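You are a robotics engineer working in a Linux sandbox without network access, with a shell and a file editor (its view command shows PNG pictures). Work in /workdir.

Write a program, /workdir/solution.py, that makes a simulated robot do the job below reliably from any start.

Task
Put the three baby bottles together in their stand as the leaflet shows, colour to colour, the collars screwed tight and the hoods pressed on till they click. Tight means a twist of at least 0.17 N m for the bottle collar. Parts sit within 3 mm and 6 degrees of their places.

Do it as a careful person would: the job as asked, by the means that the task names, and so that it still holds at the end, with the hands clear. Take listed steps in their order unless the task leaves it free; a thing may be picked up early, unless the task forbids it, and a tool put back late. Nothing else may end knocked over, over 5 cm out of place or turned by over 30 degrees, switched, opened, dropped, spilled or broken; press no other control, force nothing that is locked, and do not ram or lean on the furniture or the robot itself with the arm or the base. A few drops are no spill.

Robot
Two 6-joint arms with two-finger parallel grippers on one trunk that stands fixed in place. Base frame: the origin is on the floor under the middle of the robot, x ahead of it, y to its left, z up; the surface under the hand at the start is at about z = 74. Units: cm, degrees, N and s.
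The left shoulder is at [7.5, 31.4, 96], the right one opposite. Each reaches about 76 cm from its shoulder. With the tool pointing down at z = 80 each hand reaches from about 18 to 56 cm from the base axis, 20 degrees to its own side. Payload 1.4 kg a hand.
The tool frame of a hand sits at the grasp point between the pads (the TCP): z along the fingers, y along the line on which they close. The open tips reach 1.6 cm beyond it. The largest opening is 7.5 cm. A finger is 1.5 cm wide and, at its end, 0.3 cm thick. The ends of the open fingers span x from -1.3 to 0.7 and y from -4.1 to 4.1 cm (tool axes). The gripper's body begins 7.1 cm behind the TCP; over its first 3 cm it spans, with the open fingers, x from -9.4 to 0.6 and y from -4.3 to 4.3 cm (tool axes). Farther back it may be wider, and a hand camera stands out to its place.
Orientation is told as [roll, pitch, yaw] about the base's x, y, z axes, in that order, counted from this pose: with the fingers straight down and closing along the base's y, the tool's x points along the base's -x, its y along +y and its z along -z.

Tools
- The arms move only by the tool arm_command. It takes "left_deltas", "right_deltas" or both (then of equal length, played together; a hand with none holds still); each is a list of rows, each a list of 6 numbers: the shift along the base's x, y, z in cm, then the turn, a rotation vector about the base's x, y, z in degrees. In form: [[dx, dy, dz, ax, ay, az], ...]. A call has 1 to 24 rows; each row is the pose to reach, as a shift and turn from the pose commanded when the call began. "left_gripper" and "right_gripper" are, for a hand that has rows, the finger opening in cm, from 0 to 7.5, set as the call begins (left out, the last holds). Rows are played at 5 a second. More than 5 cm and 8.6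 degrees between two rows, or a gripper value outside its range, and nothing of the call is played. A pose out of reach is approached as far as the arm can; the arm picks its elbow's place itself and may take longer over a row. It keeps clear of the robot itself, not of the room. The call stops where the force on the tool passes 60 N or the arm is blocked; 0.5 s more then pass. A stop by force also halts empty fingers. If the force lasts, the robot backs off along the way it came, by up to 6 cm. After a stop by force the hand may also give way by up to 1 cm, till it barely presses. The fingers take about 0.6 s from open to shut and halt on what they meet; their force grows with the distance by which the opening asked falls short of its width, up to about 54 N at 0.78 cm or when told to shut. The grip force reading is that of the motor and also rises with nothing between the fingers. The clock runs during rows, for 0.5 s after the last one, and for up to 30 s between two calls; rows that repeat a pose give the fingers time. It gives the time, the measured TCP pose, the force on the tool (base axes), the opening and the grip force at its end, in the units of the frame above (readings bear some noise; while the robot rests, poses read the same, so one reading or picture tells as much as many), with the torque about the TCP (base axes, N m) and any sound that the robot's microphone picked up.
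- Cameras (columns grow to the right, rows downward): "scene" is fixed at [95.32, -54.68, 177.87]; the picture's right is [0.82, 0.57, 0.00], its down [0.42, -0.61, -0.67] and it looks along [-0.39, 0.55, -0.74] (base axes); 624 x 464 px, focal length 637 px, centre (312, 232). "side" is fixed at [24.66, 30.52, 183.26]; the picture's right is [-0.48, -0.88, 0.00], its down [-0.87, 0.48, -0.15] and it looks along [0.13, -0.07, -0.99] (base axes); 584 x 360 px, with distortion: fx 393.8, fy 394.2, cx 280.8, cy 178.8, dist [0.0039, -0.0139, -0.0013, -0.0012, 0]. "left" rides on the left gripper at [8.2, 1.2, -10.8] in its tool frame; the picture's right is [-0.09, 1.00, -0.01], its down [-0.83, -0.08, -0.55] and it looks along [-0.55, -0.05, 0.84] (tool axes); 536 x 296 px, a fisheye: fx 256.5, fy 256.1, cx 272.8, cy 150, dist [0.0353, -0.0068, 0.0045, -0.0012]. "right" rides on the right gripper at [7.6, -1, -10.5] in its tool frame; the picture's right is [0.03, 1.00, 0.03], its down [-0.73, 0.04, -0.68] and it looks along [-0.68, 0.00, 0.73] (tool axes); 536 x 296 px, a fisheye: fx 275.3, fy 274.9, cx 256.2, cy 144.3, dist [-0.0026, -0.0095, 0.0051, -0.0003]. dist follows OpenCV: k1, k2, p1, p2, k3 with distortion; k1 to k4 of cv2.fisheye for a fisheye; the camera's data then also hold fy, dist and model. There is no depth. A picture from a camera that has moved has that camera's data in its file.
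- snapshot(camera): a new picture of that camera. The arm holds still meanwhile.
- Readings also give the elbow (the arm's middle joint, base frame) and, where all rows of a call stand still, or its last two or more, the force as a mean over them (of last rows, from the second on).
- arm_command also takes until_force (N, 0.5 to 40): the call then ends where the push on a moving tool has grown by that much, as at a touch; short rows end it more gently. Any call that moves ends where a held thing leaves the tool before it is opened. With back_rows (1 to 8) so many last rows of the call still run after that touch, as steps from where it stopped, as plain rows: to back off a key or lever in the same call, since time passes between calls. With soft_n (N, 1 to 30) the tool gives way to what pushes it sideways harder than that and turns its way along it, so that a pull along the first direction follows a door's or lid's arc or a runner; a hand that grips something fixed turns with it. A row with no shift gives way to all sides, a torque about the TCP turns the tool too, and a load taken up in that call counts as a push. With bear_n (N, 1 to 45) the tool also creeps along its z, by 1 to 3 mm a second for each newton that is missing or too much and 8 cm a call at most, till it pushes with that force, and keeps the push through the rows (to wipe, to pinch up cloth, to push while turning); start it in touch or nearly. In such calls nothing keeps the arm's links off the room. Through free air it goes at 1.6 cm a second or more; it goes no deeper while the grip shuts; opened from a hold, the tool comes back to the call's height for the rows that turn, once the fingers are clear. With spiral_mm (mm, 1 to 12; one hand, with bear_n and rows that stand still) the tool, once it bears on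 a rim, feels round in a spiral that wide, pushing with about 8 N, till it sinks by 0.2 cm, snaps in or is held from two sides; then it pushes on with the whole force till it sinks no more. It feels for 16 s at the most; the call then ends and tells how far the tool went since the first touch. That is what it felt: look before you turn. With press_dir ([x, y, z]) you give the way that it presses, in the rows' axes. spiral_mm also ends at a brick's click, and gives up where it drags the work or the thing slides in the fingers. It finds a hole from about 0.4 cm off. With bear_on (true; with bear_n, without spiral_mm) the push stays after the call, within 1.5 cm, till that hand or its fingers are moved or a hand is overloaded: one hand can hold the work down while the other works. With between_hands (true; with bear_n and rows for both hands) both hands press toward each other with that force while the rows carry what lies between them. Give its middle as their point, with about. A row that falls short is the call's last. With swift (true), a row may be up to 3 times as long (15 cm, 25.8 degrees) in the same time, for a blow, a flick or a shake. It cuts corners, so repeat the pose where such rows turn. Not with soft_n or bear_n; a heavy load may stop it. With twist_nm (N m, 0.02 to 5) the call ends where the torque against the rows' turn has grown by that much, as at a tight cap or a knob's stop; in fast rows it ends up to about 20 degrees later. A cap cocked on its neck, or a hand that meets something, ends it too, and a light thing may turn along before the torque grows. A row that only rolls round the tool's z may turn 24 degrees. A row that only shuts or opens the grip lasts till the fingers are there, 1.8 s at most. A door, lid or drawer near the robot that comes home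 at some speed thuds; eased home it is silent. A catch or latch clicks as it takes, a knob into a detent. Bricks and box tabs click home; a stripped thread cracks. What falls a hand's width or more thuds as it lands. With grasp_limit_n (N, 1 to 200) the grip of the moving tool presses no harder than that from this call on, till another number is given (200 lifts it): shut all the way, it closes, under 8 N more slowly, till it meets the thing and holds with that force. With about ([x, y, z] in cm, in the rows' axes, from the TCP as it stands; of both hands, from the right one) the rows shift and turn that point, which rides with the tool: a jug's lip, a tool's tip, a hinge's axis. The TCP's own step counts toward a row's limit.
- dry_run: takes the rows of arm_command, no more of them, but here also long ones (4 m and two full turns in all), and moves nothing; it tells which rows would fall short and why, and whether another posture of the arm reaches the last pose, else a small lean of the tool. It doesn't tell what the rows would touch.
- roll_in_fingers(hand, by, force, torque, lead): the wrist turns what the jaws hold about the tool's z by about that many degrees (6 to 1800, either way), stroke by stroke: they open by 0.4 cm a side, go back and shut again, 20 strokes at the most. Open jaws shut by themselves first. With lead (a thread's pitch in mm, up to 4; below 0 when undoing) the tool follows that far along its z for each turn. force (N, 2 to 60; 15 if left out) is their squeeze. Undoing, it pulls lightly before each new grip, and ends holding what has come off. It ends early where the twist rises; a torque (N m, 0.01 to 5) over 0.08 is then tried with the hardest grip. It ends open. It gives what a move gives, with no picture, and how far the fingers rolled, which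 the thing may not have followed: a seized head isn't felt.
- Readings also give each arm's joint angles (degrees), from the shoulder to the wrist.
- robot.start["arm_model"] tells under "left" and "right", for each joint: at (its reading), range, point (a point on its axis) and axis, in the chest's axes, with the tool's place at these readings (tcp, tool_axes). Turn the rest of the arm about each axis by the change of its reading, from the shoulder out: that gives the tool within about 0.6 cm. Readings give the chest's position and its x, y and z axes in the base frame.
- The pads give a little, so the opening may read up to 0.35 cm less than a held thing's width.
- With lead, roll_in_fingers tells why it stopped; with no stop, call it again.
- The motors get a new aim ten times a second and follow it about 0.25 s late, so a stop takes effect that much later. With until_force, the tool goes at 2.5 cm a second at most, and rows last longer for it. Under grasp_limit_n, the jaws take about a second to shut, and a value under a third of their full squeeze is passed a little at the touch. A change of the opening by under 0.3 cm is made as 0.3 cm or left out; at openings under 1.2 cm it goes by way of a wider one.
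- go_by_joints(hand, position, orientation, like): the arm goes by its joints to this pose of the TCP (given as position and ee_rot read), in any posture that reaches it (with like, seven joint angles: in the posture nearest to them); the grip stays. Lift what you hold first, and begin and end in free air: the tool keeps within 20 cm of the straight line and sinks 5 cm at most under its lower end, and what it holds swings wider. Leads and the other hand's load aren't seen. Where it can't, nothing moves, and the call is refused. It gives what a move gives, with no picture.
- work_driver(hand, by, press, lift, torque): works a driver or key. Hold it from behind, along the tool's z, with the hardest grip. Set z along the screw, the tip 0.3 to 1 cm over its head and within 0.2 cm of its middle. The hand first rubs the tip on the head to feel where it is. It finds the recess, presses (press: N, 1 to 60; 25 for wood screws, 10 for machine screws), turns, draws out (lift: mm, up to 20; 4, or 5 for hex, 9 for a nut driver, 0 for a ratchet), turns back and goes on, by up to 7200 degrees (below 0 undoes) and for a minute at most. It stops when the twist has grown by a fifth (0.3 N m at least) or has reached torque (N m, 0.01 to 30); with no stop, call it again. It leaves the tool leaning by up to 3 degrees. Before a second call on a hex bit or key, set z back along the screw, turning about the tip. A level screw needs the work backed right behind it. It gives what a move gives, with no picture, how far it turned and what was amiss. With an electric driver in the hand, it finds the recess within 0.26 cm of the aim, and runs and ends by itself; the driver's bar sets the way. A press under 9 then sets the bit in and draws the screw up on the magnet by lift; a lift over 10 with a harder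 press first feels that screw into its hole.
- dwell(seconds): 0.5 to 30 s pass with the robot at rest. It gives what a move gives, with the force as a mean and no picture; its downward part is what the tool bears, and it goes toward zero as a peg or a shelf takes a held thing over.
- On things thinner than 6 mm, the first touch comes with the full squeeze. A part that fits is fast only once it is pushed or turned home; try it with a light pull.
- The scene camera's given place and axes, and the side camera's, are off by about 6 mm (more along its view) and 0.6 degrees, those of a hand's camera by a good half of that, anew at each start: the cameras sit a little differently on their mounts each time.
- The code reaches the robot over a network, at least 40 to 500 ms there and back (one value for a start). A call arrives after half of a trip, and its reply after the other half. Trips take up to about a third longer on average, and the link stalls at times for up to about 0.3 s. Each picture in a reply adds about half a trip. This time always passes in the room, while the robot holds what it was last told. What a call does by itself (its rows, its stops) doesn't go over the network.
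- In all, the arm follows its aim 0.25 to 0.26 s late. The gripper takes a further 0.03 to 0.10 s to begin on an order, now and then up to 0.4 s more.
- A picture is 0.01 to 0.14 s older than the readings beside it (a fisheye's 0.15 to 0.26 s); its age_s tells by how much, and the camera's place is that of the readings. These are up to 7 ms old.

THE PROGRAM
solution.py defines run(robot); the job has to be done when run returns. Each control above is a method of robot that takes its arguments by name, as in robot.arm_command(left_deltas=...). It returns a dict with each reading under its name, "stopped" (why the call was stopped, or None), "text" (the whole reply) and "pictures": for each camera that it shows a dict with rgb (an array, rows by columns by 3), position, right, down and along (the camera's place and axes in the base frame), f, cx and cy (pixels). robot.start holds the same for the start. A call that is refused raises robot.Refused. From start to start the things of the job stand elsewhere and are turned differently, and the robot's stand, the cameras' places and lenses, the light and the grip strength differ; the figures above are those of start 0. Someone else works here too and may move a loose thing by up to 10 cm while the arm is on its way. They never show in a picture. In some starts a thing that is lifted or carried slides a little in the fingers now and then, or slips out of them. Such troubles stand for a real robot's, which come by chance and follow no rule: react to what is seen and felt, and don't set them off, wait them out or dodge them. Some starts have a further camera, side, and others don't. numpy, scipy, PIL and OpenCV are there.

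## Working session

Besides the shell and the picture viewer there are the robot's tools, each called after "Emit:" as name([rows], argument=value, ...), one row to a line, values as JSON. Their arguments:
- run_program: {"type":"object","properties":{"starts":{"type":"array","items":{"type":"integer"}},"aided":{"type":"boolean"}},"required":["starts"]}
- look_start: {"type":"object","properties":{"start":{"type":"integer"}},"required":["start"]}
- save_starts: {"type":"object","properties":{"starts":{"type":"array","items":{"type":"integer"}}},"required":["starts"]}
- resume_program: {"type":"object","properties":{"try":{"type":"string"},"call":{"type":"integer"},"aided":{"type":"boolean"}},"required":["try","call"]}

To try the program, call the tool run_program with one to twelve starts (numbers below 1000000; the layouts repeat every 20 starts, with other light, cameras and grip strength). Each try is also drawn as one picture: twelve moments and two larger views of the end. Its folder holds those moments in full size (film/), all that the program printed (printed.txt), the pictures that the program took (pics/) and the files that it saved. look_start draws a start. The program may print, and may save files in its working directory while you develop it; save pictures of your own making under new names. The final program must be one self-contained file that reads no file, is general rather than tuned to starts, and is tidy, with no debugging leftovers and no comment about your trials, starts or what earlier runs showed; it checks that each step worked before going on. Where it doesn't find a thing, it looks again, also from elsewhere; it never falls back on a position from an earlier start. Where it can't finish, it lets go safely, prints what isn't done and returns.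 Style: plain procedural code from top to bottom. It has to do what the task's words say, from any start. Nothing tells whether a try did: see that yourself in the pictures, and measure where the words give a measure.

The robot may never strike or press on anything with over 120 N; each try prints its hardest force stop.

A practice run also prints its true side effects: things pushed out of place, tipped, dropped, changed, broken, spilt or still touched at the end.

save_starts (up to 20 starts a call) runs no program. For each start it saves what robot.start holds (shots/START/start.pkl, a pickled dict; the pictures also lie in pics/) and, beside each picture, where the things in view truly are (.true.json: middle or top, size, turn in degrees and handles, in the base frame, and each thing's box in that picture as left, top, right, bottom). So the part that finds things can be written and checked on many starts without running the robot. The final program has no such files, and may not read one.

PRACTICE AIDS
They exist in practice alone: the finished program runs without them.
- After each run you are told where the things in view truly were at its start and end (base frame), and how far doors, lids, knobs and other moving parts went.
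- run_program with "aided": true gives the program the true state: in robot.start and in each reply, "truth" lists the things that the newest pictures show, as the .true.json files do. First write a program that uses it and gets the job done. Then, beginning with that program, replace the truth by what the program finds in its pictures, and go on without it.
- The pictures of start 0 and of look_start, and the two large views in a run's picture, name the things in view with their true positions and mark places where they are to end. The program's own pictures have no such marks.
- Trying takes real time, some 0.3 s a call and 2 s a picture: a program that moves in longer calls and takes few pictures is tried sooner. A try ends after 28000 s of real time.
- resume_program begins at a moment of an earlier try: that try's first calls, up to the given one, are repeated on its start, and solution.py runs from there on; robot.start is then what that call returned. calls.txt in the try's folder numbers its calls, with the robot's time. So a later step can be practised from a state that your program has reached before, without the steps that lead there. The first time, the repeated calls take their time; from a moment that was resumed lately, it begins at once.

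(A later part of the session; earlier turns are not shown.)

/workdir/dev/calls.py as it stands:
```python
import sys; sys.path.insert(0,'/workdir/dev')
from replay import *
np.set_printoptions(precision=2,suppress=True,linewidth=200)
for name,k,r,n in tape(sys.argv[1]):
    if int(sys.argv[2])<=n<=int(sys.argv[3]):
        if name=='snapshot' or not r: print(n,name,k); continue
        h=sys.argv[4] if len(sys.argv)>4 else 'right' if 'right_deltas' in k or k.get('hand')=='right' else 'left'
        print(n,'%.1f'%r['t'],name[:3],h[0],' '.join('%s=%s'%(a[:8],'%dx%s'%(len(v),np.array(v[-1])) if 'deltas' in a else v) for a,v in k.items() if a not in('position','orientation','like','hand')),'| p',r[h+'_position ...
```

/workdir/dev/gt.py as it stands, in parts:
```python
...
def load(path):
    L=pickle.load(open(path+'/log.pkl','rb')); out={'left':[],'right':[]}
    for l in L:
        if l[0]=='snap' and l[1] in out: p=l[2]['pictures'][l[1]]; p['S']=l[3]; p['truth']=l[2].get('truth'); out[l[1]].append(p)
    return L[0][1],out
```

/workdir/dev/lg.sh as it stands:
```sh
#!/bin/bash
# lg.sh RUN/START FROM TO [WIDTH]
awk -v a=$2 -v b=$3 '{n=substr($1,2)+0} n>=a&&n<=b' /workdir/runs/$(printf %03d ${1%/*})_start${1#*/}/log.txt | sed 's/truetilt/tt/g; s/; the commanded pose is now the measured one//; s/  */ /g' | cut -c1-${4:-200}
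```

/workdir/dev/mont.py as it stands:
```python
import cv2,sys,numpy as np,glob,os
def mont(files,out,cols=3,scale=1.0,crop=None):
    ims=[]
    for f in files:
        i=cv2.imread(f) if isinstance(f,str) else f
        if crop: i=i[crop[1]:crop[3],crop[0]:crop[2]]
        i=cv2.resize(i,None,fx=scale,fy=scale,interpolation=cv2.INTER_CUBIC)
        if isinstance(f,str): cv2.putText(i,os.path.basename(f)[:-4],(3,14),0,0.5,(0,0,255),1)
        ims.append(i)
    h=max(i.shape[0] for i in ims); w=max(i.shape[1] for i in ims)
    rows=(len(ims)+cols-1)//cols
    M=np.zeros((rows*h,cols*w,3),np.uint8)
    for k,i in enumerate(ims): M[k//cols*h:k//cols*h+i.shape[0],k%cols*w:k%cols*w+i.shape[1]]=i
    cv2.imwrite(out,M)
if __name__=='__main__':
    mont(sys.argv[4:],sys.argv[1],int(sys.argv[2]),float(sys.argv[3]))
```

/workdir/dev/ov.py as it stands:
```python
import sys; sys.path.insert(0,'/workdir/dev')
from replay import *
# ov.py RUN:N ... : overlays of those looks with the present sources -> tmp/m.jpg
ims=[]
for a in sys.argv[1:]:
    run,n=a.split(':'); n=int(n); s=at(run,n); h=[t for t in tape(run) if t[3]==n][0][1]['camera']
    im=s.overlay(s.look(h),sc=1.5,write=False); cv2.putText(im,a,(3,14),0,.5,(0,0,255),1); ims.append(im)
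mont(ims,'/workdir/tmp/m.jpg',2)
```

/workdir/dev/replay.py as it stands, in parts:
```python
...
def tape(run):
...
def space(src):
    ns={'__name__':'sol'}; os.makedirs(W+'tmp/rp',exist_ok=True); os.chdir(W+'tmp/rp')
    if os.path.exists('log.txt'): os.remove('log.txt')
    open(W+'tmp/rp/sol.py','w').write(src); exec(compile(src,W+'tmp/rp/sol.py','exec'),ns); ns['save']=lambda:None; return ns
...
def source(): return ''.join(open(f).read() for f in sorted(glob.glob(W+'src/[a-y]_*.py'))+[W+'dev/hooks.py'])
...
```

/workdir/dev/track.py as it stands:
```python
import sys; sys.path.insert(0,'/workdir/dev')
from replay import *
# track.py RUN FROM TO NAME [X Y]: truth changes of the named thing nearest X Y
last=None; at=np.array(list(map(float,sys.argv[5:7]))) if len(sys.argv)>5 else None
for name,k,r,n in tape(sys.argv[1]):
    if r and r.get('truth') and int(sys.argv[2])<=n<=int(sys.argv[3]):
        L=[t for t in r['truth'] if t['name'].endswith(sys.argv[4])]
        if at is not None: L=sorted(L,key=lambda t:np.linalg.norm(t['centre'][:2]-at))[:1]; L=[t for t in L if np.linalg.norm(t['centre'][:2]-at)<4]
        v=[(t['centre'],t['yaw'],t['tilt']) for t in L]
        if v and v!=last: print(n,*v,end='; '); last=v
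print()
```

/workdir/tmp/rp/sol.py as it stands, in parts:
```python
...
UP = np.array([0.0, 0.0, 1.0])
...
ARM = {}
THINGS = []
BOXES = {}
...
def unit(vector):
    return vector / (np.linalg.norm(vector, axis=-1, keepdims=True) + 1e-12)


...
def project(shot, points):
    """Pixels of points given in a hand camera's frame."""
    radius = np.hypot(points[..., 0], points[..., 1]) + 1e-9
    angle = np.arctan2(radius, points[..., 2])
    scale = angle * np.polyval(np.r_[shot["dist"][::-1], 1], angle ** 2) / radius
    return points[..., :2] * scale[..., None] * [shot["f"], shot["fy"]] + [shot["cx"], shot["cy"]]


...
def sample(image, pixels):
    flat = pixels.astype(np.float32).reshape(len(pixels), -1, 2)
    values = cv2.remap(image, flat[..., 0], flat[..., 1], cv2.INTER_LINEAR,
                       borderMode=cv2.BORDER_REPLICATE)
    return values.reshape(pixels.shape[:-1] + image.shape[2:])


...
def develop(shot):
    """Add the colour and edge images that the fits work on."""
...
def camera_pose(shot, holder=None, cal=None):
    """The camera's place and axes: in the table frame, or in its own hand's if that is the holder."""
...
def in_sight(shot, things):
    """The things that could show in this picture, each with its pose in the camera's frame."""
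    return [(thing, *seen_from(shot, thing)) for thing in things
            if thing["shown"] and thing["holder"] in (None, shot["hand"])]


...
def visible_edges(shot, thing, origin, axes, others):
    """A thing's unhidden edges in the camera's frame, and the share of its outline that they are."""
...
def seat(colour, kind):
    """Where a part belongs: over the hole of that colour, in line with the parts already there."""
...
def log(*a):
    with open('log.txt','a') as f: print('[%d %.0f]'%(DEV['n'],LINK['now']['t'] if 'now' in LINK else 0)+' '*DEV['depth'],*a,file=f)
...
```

View /workdir/tmp/m.jpg

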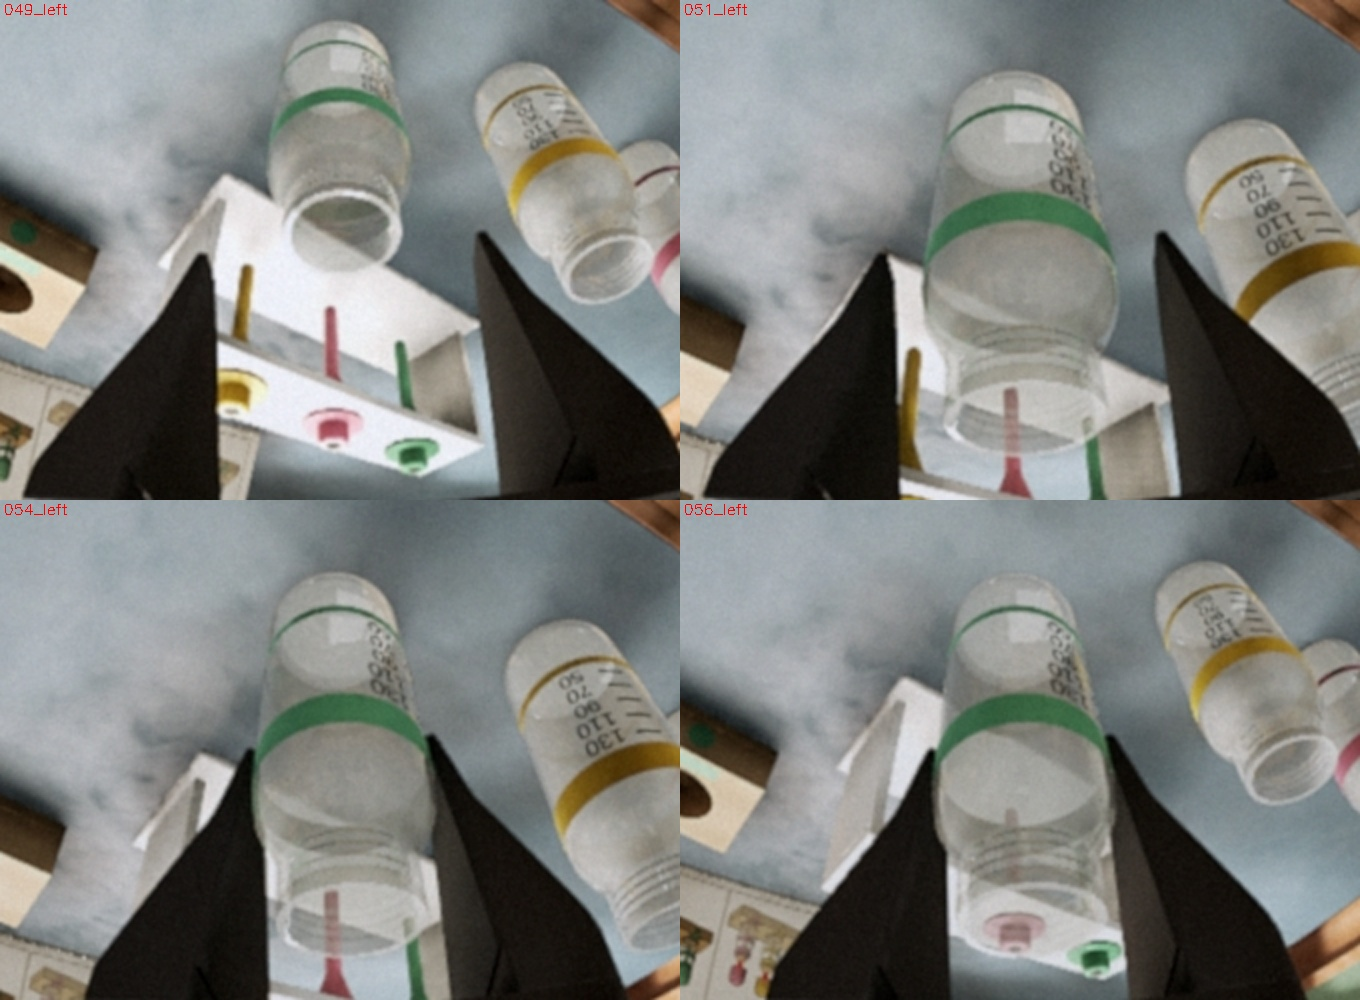

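```bash
cd /workdir && cat > tmp/b.py <<'EOF'
import sys,time; sys.path.insert(0,'/workdir/dev')
from replay import *
ns=space(source()); globals().update(ns); Z=np.arange(0,9.5,.1); R=np.arange(1.1,2.2,.05); A1=[];A2=[]
for f in sorted(glob.glob(W+'tmp/sv/*.pkl')):
    st,shots,A,Th,B=pickle.load(open(f,'rb')); ARM.update(A); THINGS[:]=Th; BOXES.update(B)
    for s in shots[2:5]:
        develop(s); S=in_sight(s,THINGS); p,ax=camera_pose(s)
        for t,o,a in S:
            eye=p-t['at']
            if t['kind']!='bottle' or unit(o)[2]<.6 or visible_edges(s,t,o,a,S)[3]<.95 or not 14<np.hypot(*eye[:2])<30: continue
            an=np.arctan2(eye[1],eye[0])+np.linspace(-.7,.7,9); out=np.c_[np.cos(an),np.sin(an),0*an]
            L=sample(s['lab'],project(s,(t['at']+2.56*out+Z[:,None,None]*UP-p)@ax)).mean(1); A1.append(np.linalg.norm(L-np.median(L,0),axis=1))
            L=sample(s['lab'],project(s,(t['at']+R[:,None,None]*np.r_[out,-out]+12.2*UP-p)@ax)).mean(1); A2.append(L[:,0])
print(len(A1),dict(zip(Z.round(1).tolist(),np.mean(A1,0).round().tolist()))); print(dict(zip(R.round(2).tolist(),np.mean(A2,0).round().tolist())))
EOF
python3 tmp/b.py | sed 's/\.0,/,/g'
```

```text
38 {0.0: 21, 0.1: 20, 0.2: 19, 0.3: 17, 0.4: 15, 0.5: 13, 0.6: 10, 0.7: 8, 0.8: 6, 0.9: 4, 1.0: 3, 1.1: 3, 1.2: 3, 1.3: 3, 1.4: 3, 1.5: 3, 1.6: 4, 1.7: 4, 1.8: 4, 1.9: 4, 2.0: 4, 2.1: 4, 2.2: 5, 2.3: 5, 2.4: 5, 2.5: 5, 2.6: 5, 2.7: 5, 2.8: 6, 2.9: 8, 3.0: 10, 3.1: 12, 3.2: 12, 3.3: 10, 3.4: 8, 3.5: 6, 3.6: 5, 3.7: 4, 3.8: 4, 3.9: 4, 4.0: 4, 4.1: 4, 4.2: 4, 4.3: 4, 4.4: 4, 4.5: 4, 4.6: 4, 4.7: 4, 4.8: 4, 4.9: 4, 5.0: 4, 5.1: 4, 5.2: 3, 5.3: 3, 5.4: 3, 5.5: 2, 5.6: 2, 5.7: 2, 5.8: 2, 5.9: 2, 6.0: 2, 6.1: 2, 6.2: 2, 6.3: 2, 6.4: 2, 6.5: 2, 6.6: 2, 6.7: 2, 6.8: 2, 6.9: 3, 7.0: 4, 7.1: 6, 7.2: 9, 7.3: 12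, 7.4: 17, 7.5: 22, 7.6: 28, 7.7: 32, 7.8: 35, 7.9: 37, 8.0: 38, 8.1: 37, 8.2: 36, 8.3: 32, 8.4: 28, 8.5: 22, 8.6: 17, 8.7: 12, 8.8: 9, 8.9: 6, 9.0: 5, 9.1: 4, 9.2: 4, 9.3: 4, 9.4: 4.0}
{1.1: 68, 1.15: 68, 1.2: 68, 1.25: 69, 1.3: 69, 1.35: 70, 1.4: 72, 1.45: 74, 1.5: 77, 1.55: 79, 1.6: 81, 1.65: 82, 1.7: 81, 1.75: 79, 1.8: 76, 1.85: 73, 1.9: 71, 1.95: 69, 2.0: 69, 2.05: 69, 2.1: 69, 2.15: 70.0}
```

```bash
cd /workdir && bash dev/lg.sh 27/3 495 535 230 | sed 's/look l .*| /look | /' | head -40; python3 dev/track.py 27/3 510 535 collar | tr ';' '\n' | sed 's/.*) (/(/' | tr '\n' ';' | cut -c1-700; python3 dev/calls.py 27/3 521 529 | cut -c1-220
```

```text
[496 631] look | pcol at [41.21 -8.24 -0.04] tilt 0.9 err [-0.08 -0.03 0.01] tt 0 inhand [0.41 0.02 2.2 ] 18.2
[496 631] -> pcol at [41.21 -8.24 -0.04] tilt 0.9 err [-0.08 -0.03 0.01] tt 0 inhand [0.41 0.02 2.2 ] 18.2 left tcp [41. -8.03 2.18] F [-1.4, 1.0, 0.7] M [-0.03, 0.01, 0.0] w 4.37 g 52.0
[498 632] look | pcol at [41.01 -7.95 2.65] tilt 1.4 err [-0.07 0.05 -0.1 ] tt 1 inhand [0.42 0.02 2.18] 18.2
[498 632] -> pcol at [41.01 -7.95 2.65] tilt 1.4 err [-0.07 0.05 -0.1 ] tt 1 inhand [0.42 0.02 2.18] 18.2
[498 632] lower pcol pink 
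[500 636] look | pcol at [39.68 12.37 17.96] tilt 0.5 err [-0.12 0.08 -0.09] tt 1 inhand [0.43 0.02 2.17] 18.1
[502 637] look | pcol at [39.95 12.13 14.08] tilt 1.2 err [0.03 0.04 0.03] tt 2 inhand [0.43 0.02 2.15] 18.2
[511 644] settle 0.08 9 [0.1 0.01 0.43] [-0.09 0.1 -0.05]
[512 644] look | pcol at [39.77 12.21 13.61] tilt 1.2 err [-0.05 0.03 0.06] tt 2 inhand [0.44 0.02 2.15] 18.2
[515 647] settle 0.08 3 [-0.27 0.21 0.1 ] [-0.04 0.06 0.07]
[520 651] settle 0.11 5 [ 0.12 -0.03 0.9 ] [ 0.13 -0.04 0.6 ]
[521 652] -> pcol at [39.86 12.15 13.27] tilt 0.6 err [-0.25 0.15 0.12] tt 1 inhand [0.61 0.03 1.94] 18.2 seat [39.67 12.21 11.62] left tcp [39.79 12.13 15.3 ] F [1.9, -1.3, 8.3] M [0.01, 0.17, 0.06] w 4.37 g 51.7 || pbot[-0.05 0.
[521 652] screw_down pcol pink 
[525 662] take_hold left pcol 0.30 0.32 
[527 662] look l tsta:77 gbot:88 ttea:85 ybot:80 pbot:75 gcol:95 ghoo:100 ycol:99 yhoo:100 pcol:X54 phoo:100
[527 662] TROUBLE the pink collar is not between the jaws pcol at [39.45 12.02 13.42] tilt 0.1 err [0.05 0.12 0.77] tt 15
[532 670] fit_part hood green real 1014 cpu 27
[532 670] pick right ghoo 0.33 0.17 
[534 674] look r tsta:97 ghoo:100 yhoo:100 phoo:100
[534 674] take_hold right ghoo 0.33 0.17 
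([39.7, 12.3, 88.9], -71.0, 1);([39.8, 12.2, 89.0], -71.0, 2);([40.0, 12.1, 89.2], -71.0, 2);([40.0, 12.1, 89.0], -71.0, 2);([40.0, 12.0, 89.0], -71.0, 2);([40.0, 12.0, 88.8], -71.0, 1);([40.0, 12.0, 88.7], -71.0, 1);([40.1, 12.0, 88.6], -71.0, 1);([39.3, 11.6, 88.7], -131.0, 0);([39.3, 11.5, 88.7], -131.0, 0);([39.4, 11.9, 88.1], -143.0, 15); ;
521 652.2 arm l left_del=2x[-0.03  0.02 -0.66 -0.82 -0.28 -0.5 ] | p [39.86, 12.54, 89.39] F [1.9, -1.3, 8.3] M [0.01, 0.17, 0.06] w 4.37 g 51.7  
522 655.1 arm l left_del=11x[ -1.07   0.76  -0.12  -2.28   4.13 -59.81] | p [39.15, 12.57, 89.52] F [-6.7, 0.7, 5.5] M [0.11, -0.07, 0.11] w 4.37 g 52.0  
523 656.2 arm l left_del=3x[ 0.67 -0.86  1.89 -2.02 -2.86  0.66] | p [39.14, 12.42, 89.64] F [-2.6, 1.3, 2.4] M [0.01, -0.11, -0.02] w 4.37 g 52.0  
524 657.9 arm l left_del=5x[-0.02 -0.04  0.   -0.13  0.07 -0.02] grasp_li=200 left_gri=6.2 | p [39.13, 12.41, 89.65] F [-1.1, 0.7, -0.6] M [0.02, -0.02, -0.01] w 6.19 g 0.1  
525 661.5 arm l left_del=15x[ 0.74 -0.05 -0.05  4.6  -1.8  97.87] | p [39.77, 12.51, 89.6] F [-0.5, 1.2, 0.2] M [-0.07, 0.02, -0.1] w 6.19 g 0.1  
526 662.5 arm l left_del=2x[-0.33 -0.15 -0.02 -0.07 -0.26  6.66] | p [39.49, 12.29, 89.57] F [-3.4, 2.9, -0.4] M [-0.1, -0.05, -0.09] w 6.19 g 0.1  
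527 snapshot {'camera': 'left'}
528 664.3 arm l left_del=5x[-0.04 -0.05  0.05 -0.49 -0.12 -0.07] grasp_li=200 left_gri=7.5 | p [39.44, 12.32, 89.58] F [-1.9, 1.7, -1.2] M [-0.02, -0.05, -0.01] w 7.49 g 0.1  
529 665.7 arm l left_del=4x[ 0.02 -0.01  5.6  -0.48 -0.5  -0.18] | p [39.46, 12.35, 94.34] F [2.9, -0.8, -1.0] M [-0.03, -0.05, -0.06] w 7.49 g 0.1  
```

```bash
cd /workdir && cat > dev/ins.py <<'EOF'
import sys,re; sys.path.insert(0,'/workdir/dev')
from replay import *
# ins.py RUN kind: per insertion, true height over seat and sideways offset from the part below at each call of the last approach
N={'col':('bottle collar','latex teat',12.67),'tea':('latex teat','vent tube',15.07),'hoo':('bottle hood','bottle collar',15.37),'bot':('vented baby bottle',None,6.88)}[sys.argv[2]]
for d in sorted(glob.glob(W+'runs/%03d_*'%int(sys.argv[1]))):
    L=open(d+'/log.txt').read().split('\n'); T={t[3]:t for t in tape(os.path.basename(d)) if t[2]}; z0=[t for t in T[0][2]['truth'] if t['name']=='bottle stand'][0]['foot_top_z'][0]; print(d[-2:],end=': ')
    for l in L:
        m=re.match(r'\[(\d+) \d+\] +-> .%s .* seat \[(.*?)\]'%sys.argv[2],l)
        if m and float(l.split(' w ')[1].split()[0])<5:
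            n=int(m[1]); seat=np.array(m[2].split(),float); o=[]
            if any(re.match(r'\[%d \d+\] +tighten'%n,x) for x in L): continue
            for k in (n-1,n,n+1,n+4):
                g=lambda nm:min([np.array(t['centre']) for t in T[k][2]['truth'] if t['name']==nm] or [np.zeros(3)],key=lambda c:np.linalg.norm(c[:2]-seat[:2]))
                a,b=g(N[0]),g(N[1]); o.append('%.1f(%.0f,%.0f)'%(a[2]-z0-N[2],*(10*(a-b)[:2])))
            print(' '.join(o),end=' | ')
    print()
EOF
python3 dev/ins.py 27 col; python3 dev/ins.py 26 col
```

```text
10: 
11: 1.2(1,1) 0.7(1,0) 0.5(1,0) 0.4(0,0) | 1.4(0,-1) 1.5(-1,0) 0.5(1,-1) 0.4(-1,0) | 1.4(0,0) 1.3(-2,-1) 0.4(1,-1) 0.4(0,-1) | 
14: 
t2: 
t3: 0.9(0,-1) 0.7(1,0) 0.4(-1,-1) 0.4(-1,0) | 1.6(-1,0) 0.5(0,-1) 0.4(0,-1) 0.4(1,-1) | 1.6(3,-2) 1.5(4,-2) 1.6(0,-4) 1.0(0,1) | 
t4: 1.5(-1,2) 1.4(-1,1) 0.5(2,-1) 0.4(-1,1) | 1.3(0,1) 1.4(-1,1) 0.5(0,0) 0.4(0,0) | 1.2(0,0) 0.7(0,0) 0.4(0,0) 0.4(-1,1) | 
t5: 1.4(0,0) 0.6(-1,0) 0.4(1,0) 0.4(1,0) | 1.2(0,0) 0.5(0,0) 0.4(0,0) 0.4(-1,0) | 1.7(-2,-1) 1.6(-1,-2) 0.4(0,-1) 0.4(0,0) | 
t6: 
t7: 
t9: 2.1(62,-32) 0.4(60,-32) -1.9(51,-28) -9.6(57,-29) | 1.4(-1,1) 1.3(-2,0) 0.4(0,0) 0.4(-1,1) | 1.4(-1,0) 1.3(-2,1) 0.4(1,0) 0.4(0,0) | 
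t0: 1.4(0,-1) 0.6(1,-1) 0.4(0,0) 0.4(0,1) | 1.2(0,0) 0.7(0,0) 0.4(1,1) 0.4(1,1) | 1.1(-1,0) 0.5(-1,1) 0.4(-1,1) 0.4(0,0) | 
t1: 1.4(-1,-1) 1.4(-1,0) 0.5(0,0) 0.5(-1,0) | 1.0(-1,1) 0.7(1,0) 0.4(0,1) 0.4(0,1) | 1.6(-1,0) 1.4(0,-1) 0.4(0,0) 0.4(0,0) | 
t2: 
```

```bash
cd /workdir && cat > dev/ms.py <<'EOF'
import sys,re,glob,collections
# ms.py RUN...: lowest matches of the part being worked on, per stage
S=collections.defaultdict(list)
for r in sys.argv[1:]:
  for d in glob.glob('/workdir/runs/%03d_*'%int(r)):
    cur=None
    for l in open(d+'/log.txt'):
        w=l.split()
        if len(w)<4: continue
        if w[2] in('pick','take_hold','put_down'): cur=(w[2],w[4])
        if w[2] in('lower','check_seated','tighten'): cur=(w[2],w[3])
        if w[2] in('survey','recover'): cur=None
        if w[2]=='look' and cur:
            m=[int(x) for x in re.findall(cur[1]+r':[X?]?(\d+)',l)]
            if cur[1]!='ttea' or len(m)==1: S[cur[1][1:],'held' if '|' in l else cur[0]].append((m[0] if m else -1,'%d/%s:%s'%(int(r),d.split('start')[1],w[0][1:])))
for k in sorted(S): v=sorted(S[k]); print(k,len(v),'none',sum(x[0]<0 for x in v),'med',v[len(v)//2][0],*['%d@%s'%x for x in v if x[0]>=0][:4])
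EOF
python3 dev/ms.py 26 27
```

```text
('bot', 'check_seated') 39 none 0 med 87 15@27/9:79 67@27/14:70 78@27/10:84 78@27/11:105
('bot', 'held') 253 none 0 med 74 37@27/9:45 39@27/9:132 42@27/6:48 44@27/7:74
('bot', 'pick') 40 none 0 med 87 70@27/2:39 70@27/9:39 74@26/2:39 74@26/2:60
('bot', 'take_hold') 40 none 0 med 83 71@27/4:40 73@27/3:66 73@27/7:66 74@27/11:109
('col', 'check_seated') 19 none 0 med 98 92@27/5:414 93@27/5:567 95@26/1:686 96@26/0:416
('col', 'held') 269 none 0 med 90 48@27/5:504 62@27/9:550 63@27/9:386 65@27/3:512
('col', 'pick') 23 none 0 med 99 15@27/3:366 87@27/9:529 95@26/0:293 95@27/3:263
('col', 'put_down') 1 none 0 med 74 74@27/9:541
('col', 'take_hold') 128 none 1 med 94 54@27/3:527 67@27/5:295 69@27/9:531 72@27/3:265
('hoo', 'check_seated') 21 none 1 med 91 40@26/0:795 62@26/1:758 69@27/11:808 79@27/11:854
('hoo', 'held') 117 none 0 med 91 22@27/4:667 22@27/4:721 55@27/3:566 66@27/3:562
('hoo', 'pick') 25 none 0 med 100 95@27/4:674 96@26/1:688 96@27/9:737 98@27/11:823
('hoo', 'put_down') 4 none 0 med 100 93@27/3:548 98@27/4:671 100@26/0:686 100@27/5:734
('hoo', 'take_hold') 25 none 0 med 92 75@27/5:822 83@26/0:743 86@27/5:739 87@26/1:692
('tea', 'check_seated') 6 none 0 med 92 80@27/3:203 85@27/14:240 87@27/10:195 92@27/2:243
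('tea', 'held') 53 none 0 med 80 1@27/14:303 28@27/7:251 34@27/3:195 60@27/7:249
('tea', 'pick') 14 none 0 med 87 1@27/14:317 12@27/14:310 78@27/11:303 83@27/3:230
('tea', 'put_down') 1 none 0 med 94 94@27/14:292
('tea', 'take_hold') 15 none 0 med 86 74@27/14:297 78@27/3:207 78@27/5:264 83@27/11:306
('ven', 'check_seated') 36 none 0 med 83 21@27/9:184 68@27/3:182 68@27/6:179 71@26/1:137
('ven', 'held') 180 none 0 med 82 53@27/9:171 63@26/0:132 65@26/1:183 65@27/11:208
('ven', 'pick') 41 none 3 med 87 50@27/11:194 51@27/11:187 74@27/3:162 81@27/9:230
('ven', 'take_hold') 36 none 0 med 89 80@27/11:139 80@27/14:127 81@27/2:135 82@27/11:162
```

```bash
cd /workdir && f(){ bash dev/lg.sh $1 $2 $3 400 | grep "look\|TROU" | sed "s/look .* \(.$4:X*[0-9]*\).*| /\1 /" | cut -c1-130; }; f 27/4 663 670 hoo; f 27/4 717 726 hoo; f 27/5 498 510 col; f 27/14 297 310 tea; python3 dev/track.py 27/14 296 312 teat | cut -c1-600; python3 dev/ov.py 27/4:667 27/14:303 27/11:187 27/14:310
```

```text
[663 837] phoo:95 ghoo at [ 54.27 -16.95 -0.01] tilt 1.6 err [ 0. -0.06 0. ] tt 0 inhand [ 0.56 -0.02 2.87] 12.5
[665 838] phoo:100 ghoo at [ 54.05 -16.92 4.26] tilt 0.8 err [-0.08 -0.02 0.08] tt 1 inhand [ 0.57 -0.02 2.86] 12.5
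[667 842] phoo:95 ghoo at [34.6 -2.13 2.12] tilt 0.7 err [-0.08 0.08 0.04] tt 6 inhand [ 0.57 -0.02 2.86] 12.6
[717 899] yhoo:100 yhoo at [44.53 2.94 0.08] tilt 0.9 err [-0.1 -0.14 0. ] tt 0 inhand [ 0.24 -0. 2.92] 9.1
[719 901] phoo:93 yhoo at [44.38 3.1 4.26] tilt 0.2 err [-0.01 0. -0.02] tt 1 inhand [0.24 0. 2.93] 9.3
[721 904] phoo:100 yhoo at [45.75 29.11 17.67] tilt 1.0 err [ 0.09 -0.1 -0.01] tt 5 inhand [0.24 0. 2.93] 9.3
[724 907] phoo:100 yhoo at [46.06 28.98 14.09] tilt 1.4 err [ 0.12 -0.12 -0.09] tt 1 inhand [ 0.47 -0. 3.03] 15.1
[498 613] ycol:86 ycol at [42.7 12.81 11.57] tilt 1.2 err [ 0.11 0.08 -0.08] tt 1 inhand [0.53 0.02 2.11] 33.0
[502 620] pcol:81 ybot at [42.16 13.15 4.37] tilt 1.3 err [ 0.05 0.14 -0.03] tt 1 inhand [ 6.59 0.2 11.05] 33.7
[504 624] ycol:48 ybot at [31.71 17.92 12.85] tilt 0.4 err [-0.05 0.02 -0.05] tt 1 inhand [ 6.65 0.18 11.05] 33.9
[297 375] look l ttea:74 gcol:90 ghoo:94 ycol:100 yhoo:96 pcol:96
[299 378] ttea:77 ttea at [29.24 -5.99 -0.04] tilt 0.4 err [-0.05 -0.1 -0.04] tt 0 inhand [0.27 0.01 2.59] 10.5
[302 382] TROUBLE stopped in row 3 (left hand): the held thing left the tool ttea at [29.2 -5.9 3.89] tilt 0.8 err [ 0.01 -0.13 3.
[303 382] ttea:X1 ttea at [29.28 -5.88 3.9 ] tilt 0.8 err [ 0.08 -0.1 3.9 ] tt 0 inhand [0.27 0.01 2.59] 10.5
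[310 398] look l ttea:X12 gcol:99 ghoo:94 ycol:99 yhoo:100 pcol:100
[310 398] TROUBLE the tan teat is not where it was ttea at [29.28 -5.88 3.9 ] tilt 0.0 err [ 0.08 -0.08 3.9 ] tt 0
296 ([58.4, 22.5, 89.9], -53.0, 0) ([51.6, 17.5, 89.9], -17.0, 0) ([29.2, -6.0, 76.7], -59.0, 0); 298 ([58.4, 22.5, 89.9], -53.0, 0) ([51.6, 17.5, 89.9], -17.0, 0) ([29.3, -5.9, 76.7], -59.0, 0); 300 ([58.4, 22.5, 89.9], -53.0, 0) ([51.6, 17.5, 89.9], -17.0, 0) ([29.2, -5.8, 76.7], -60.0, 0); 
```

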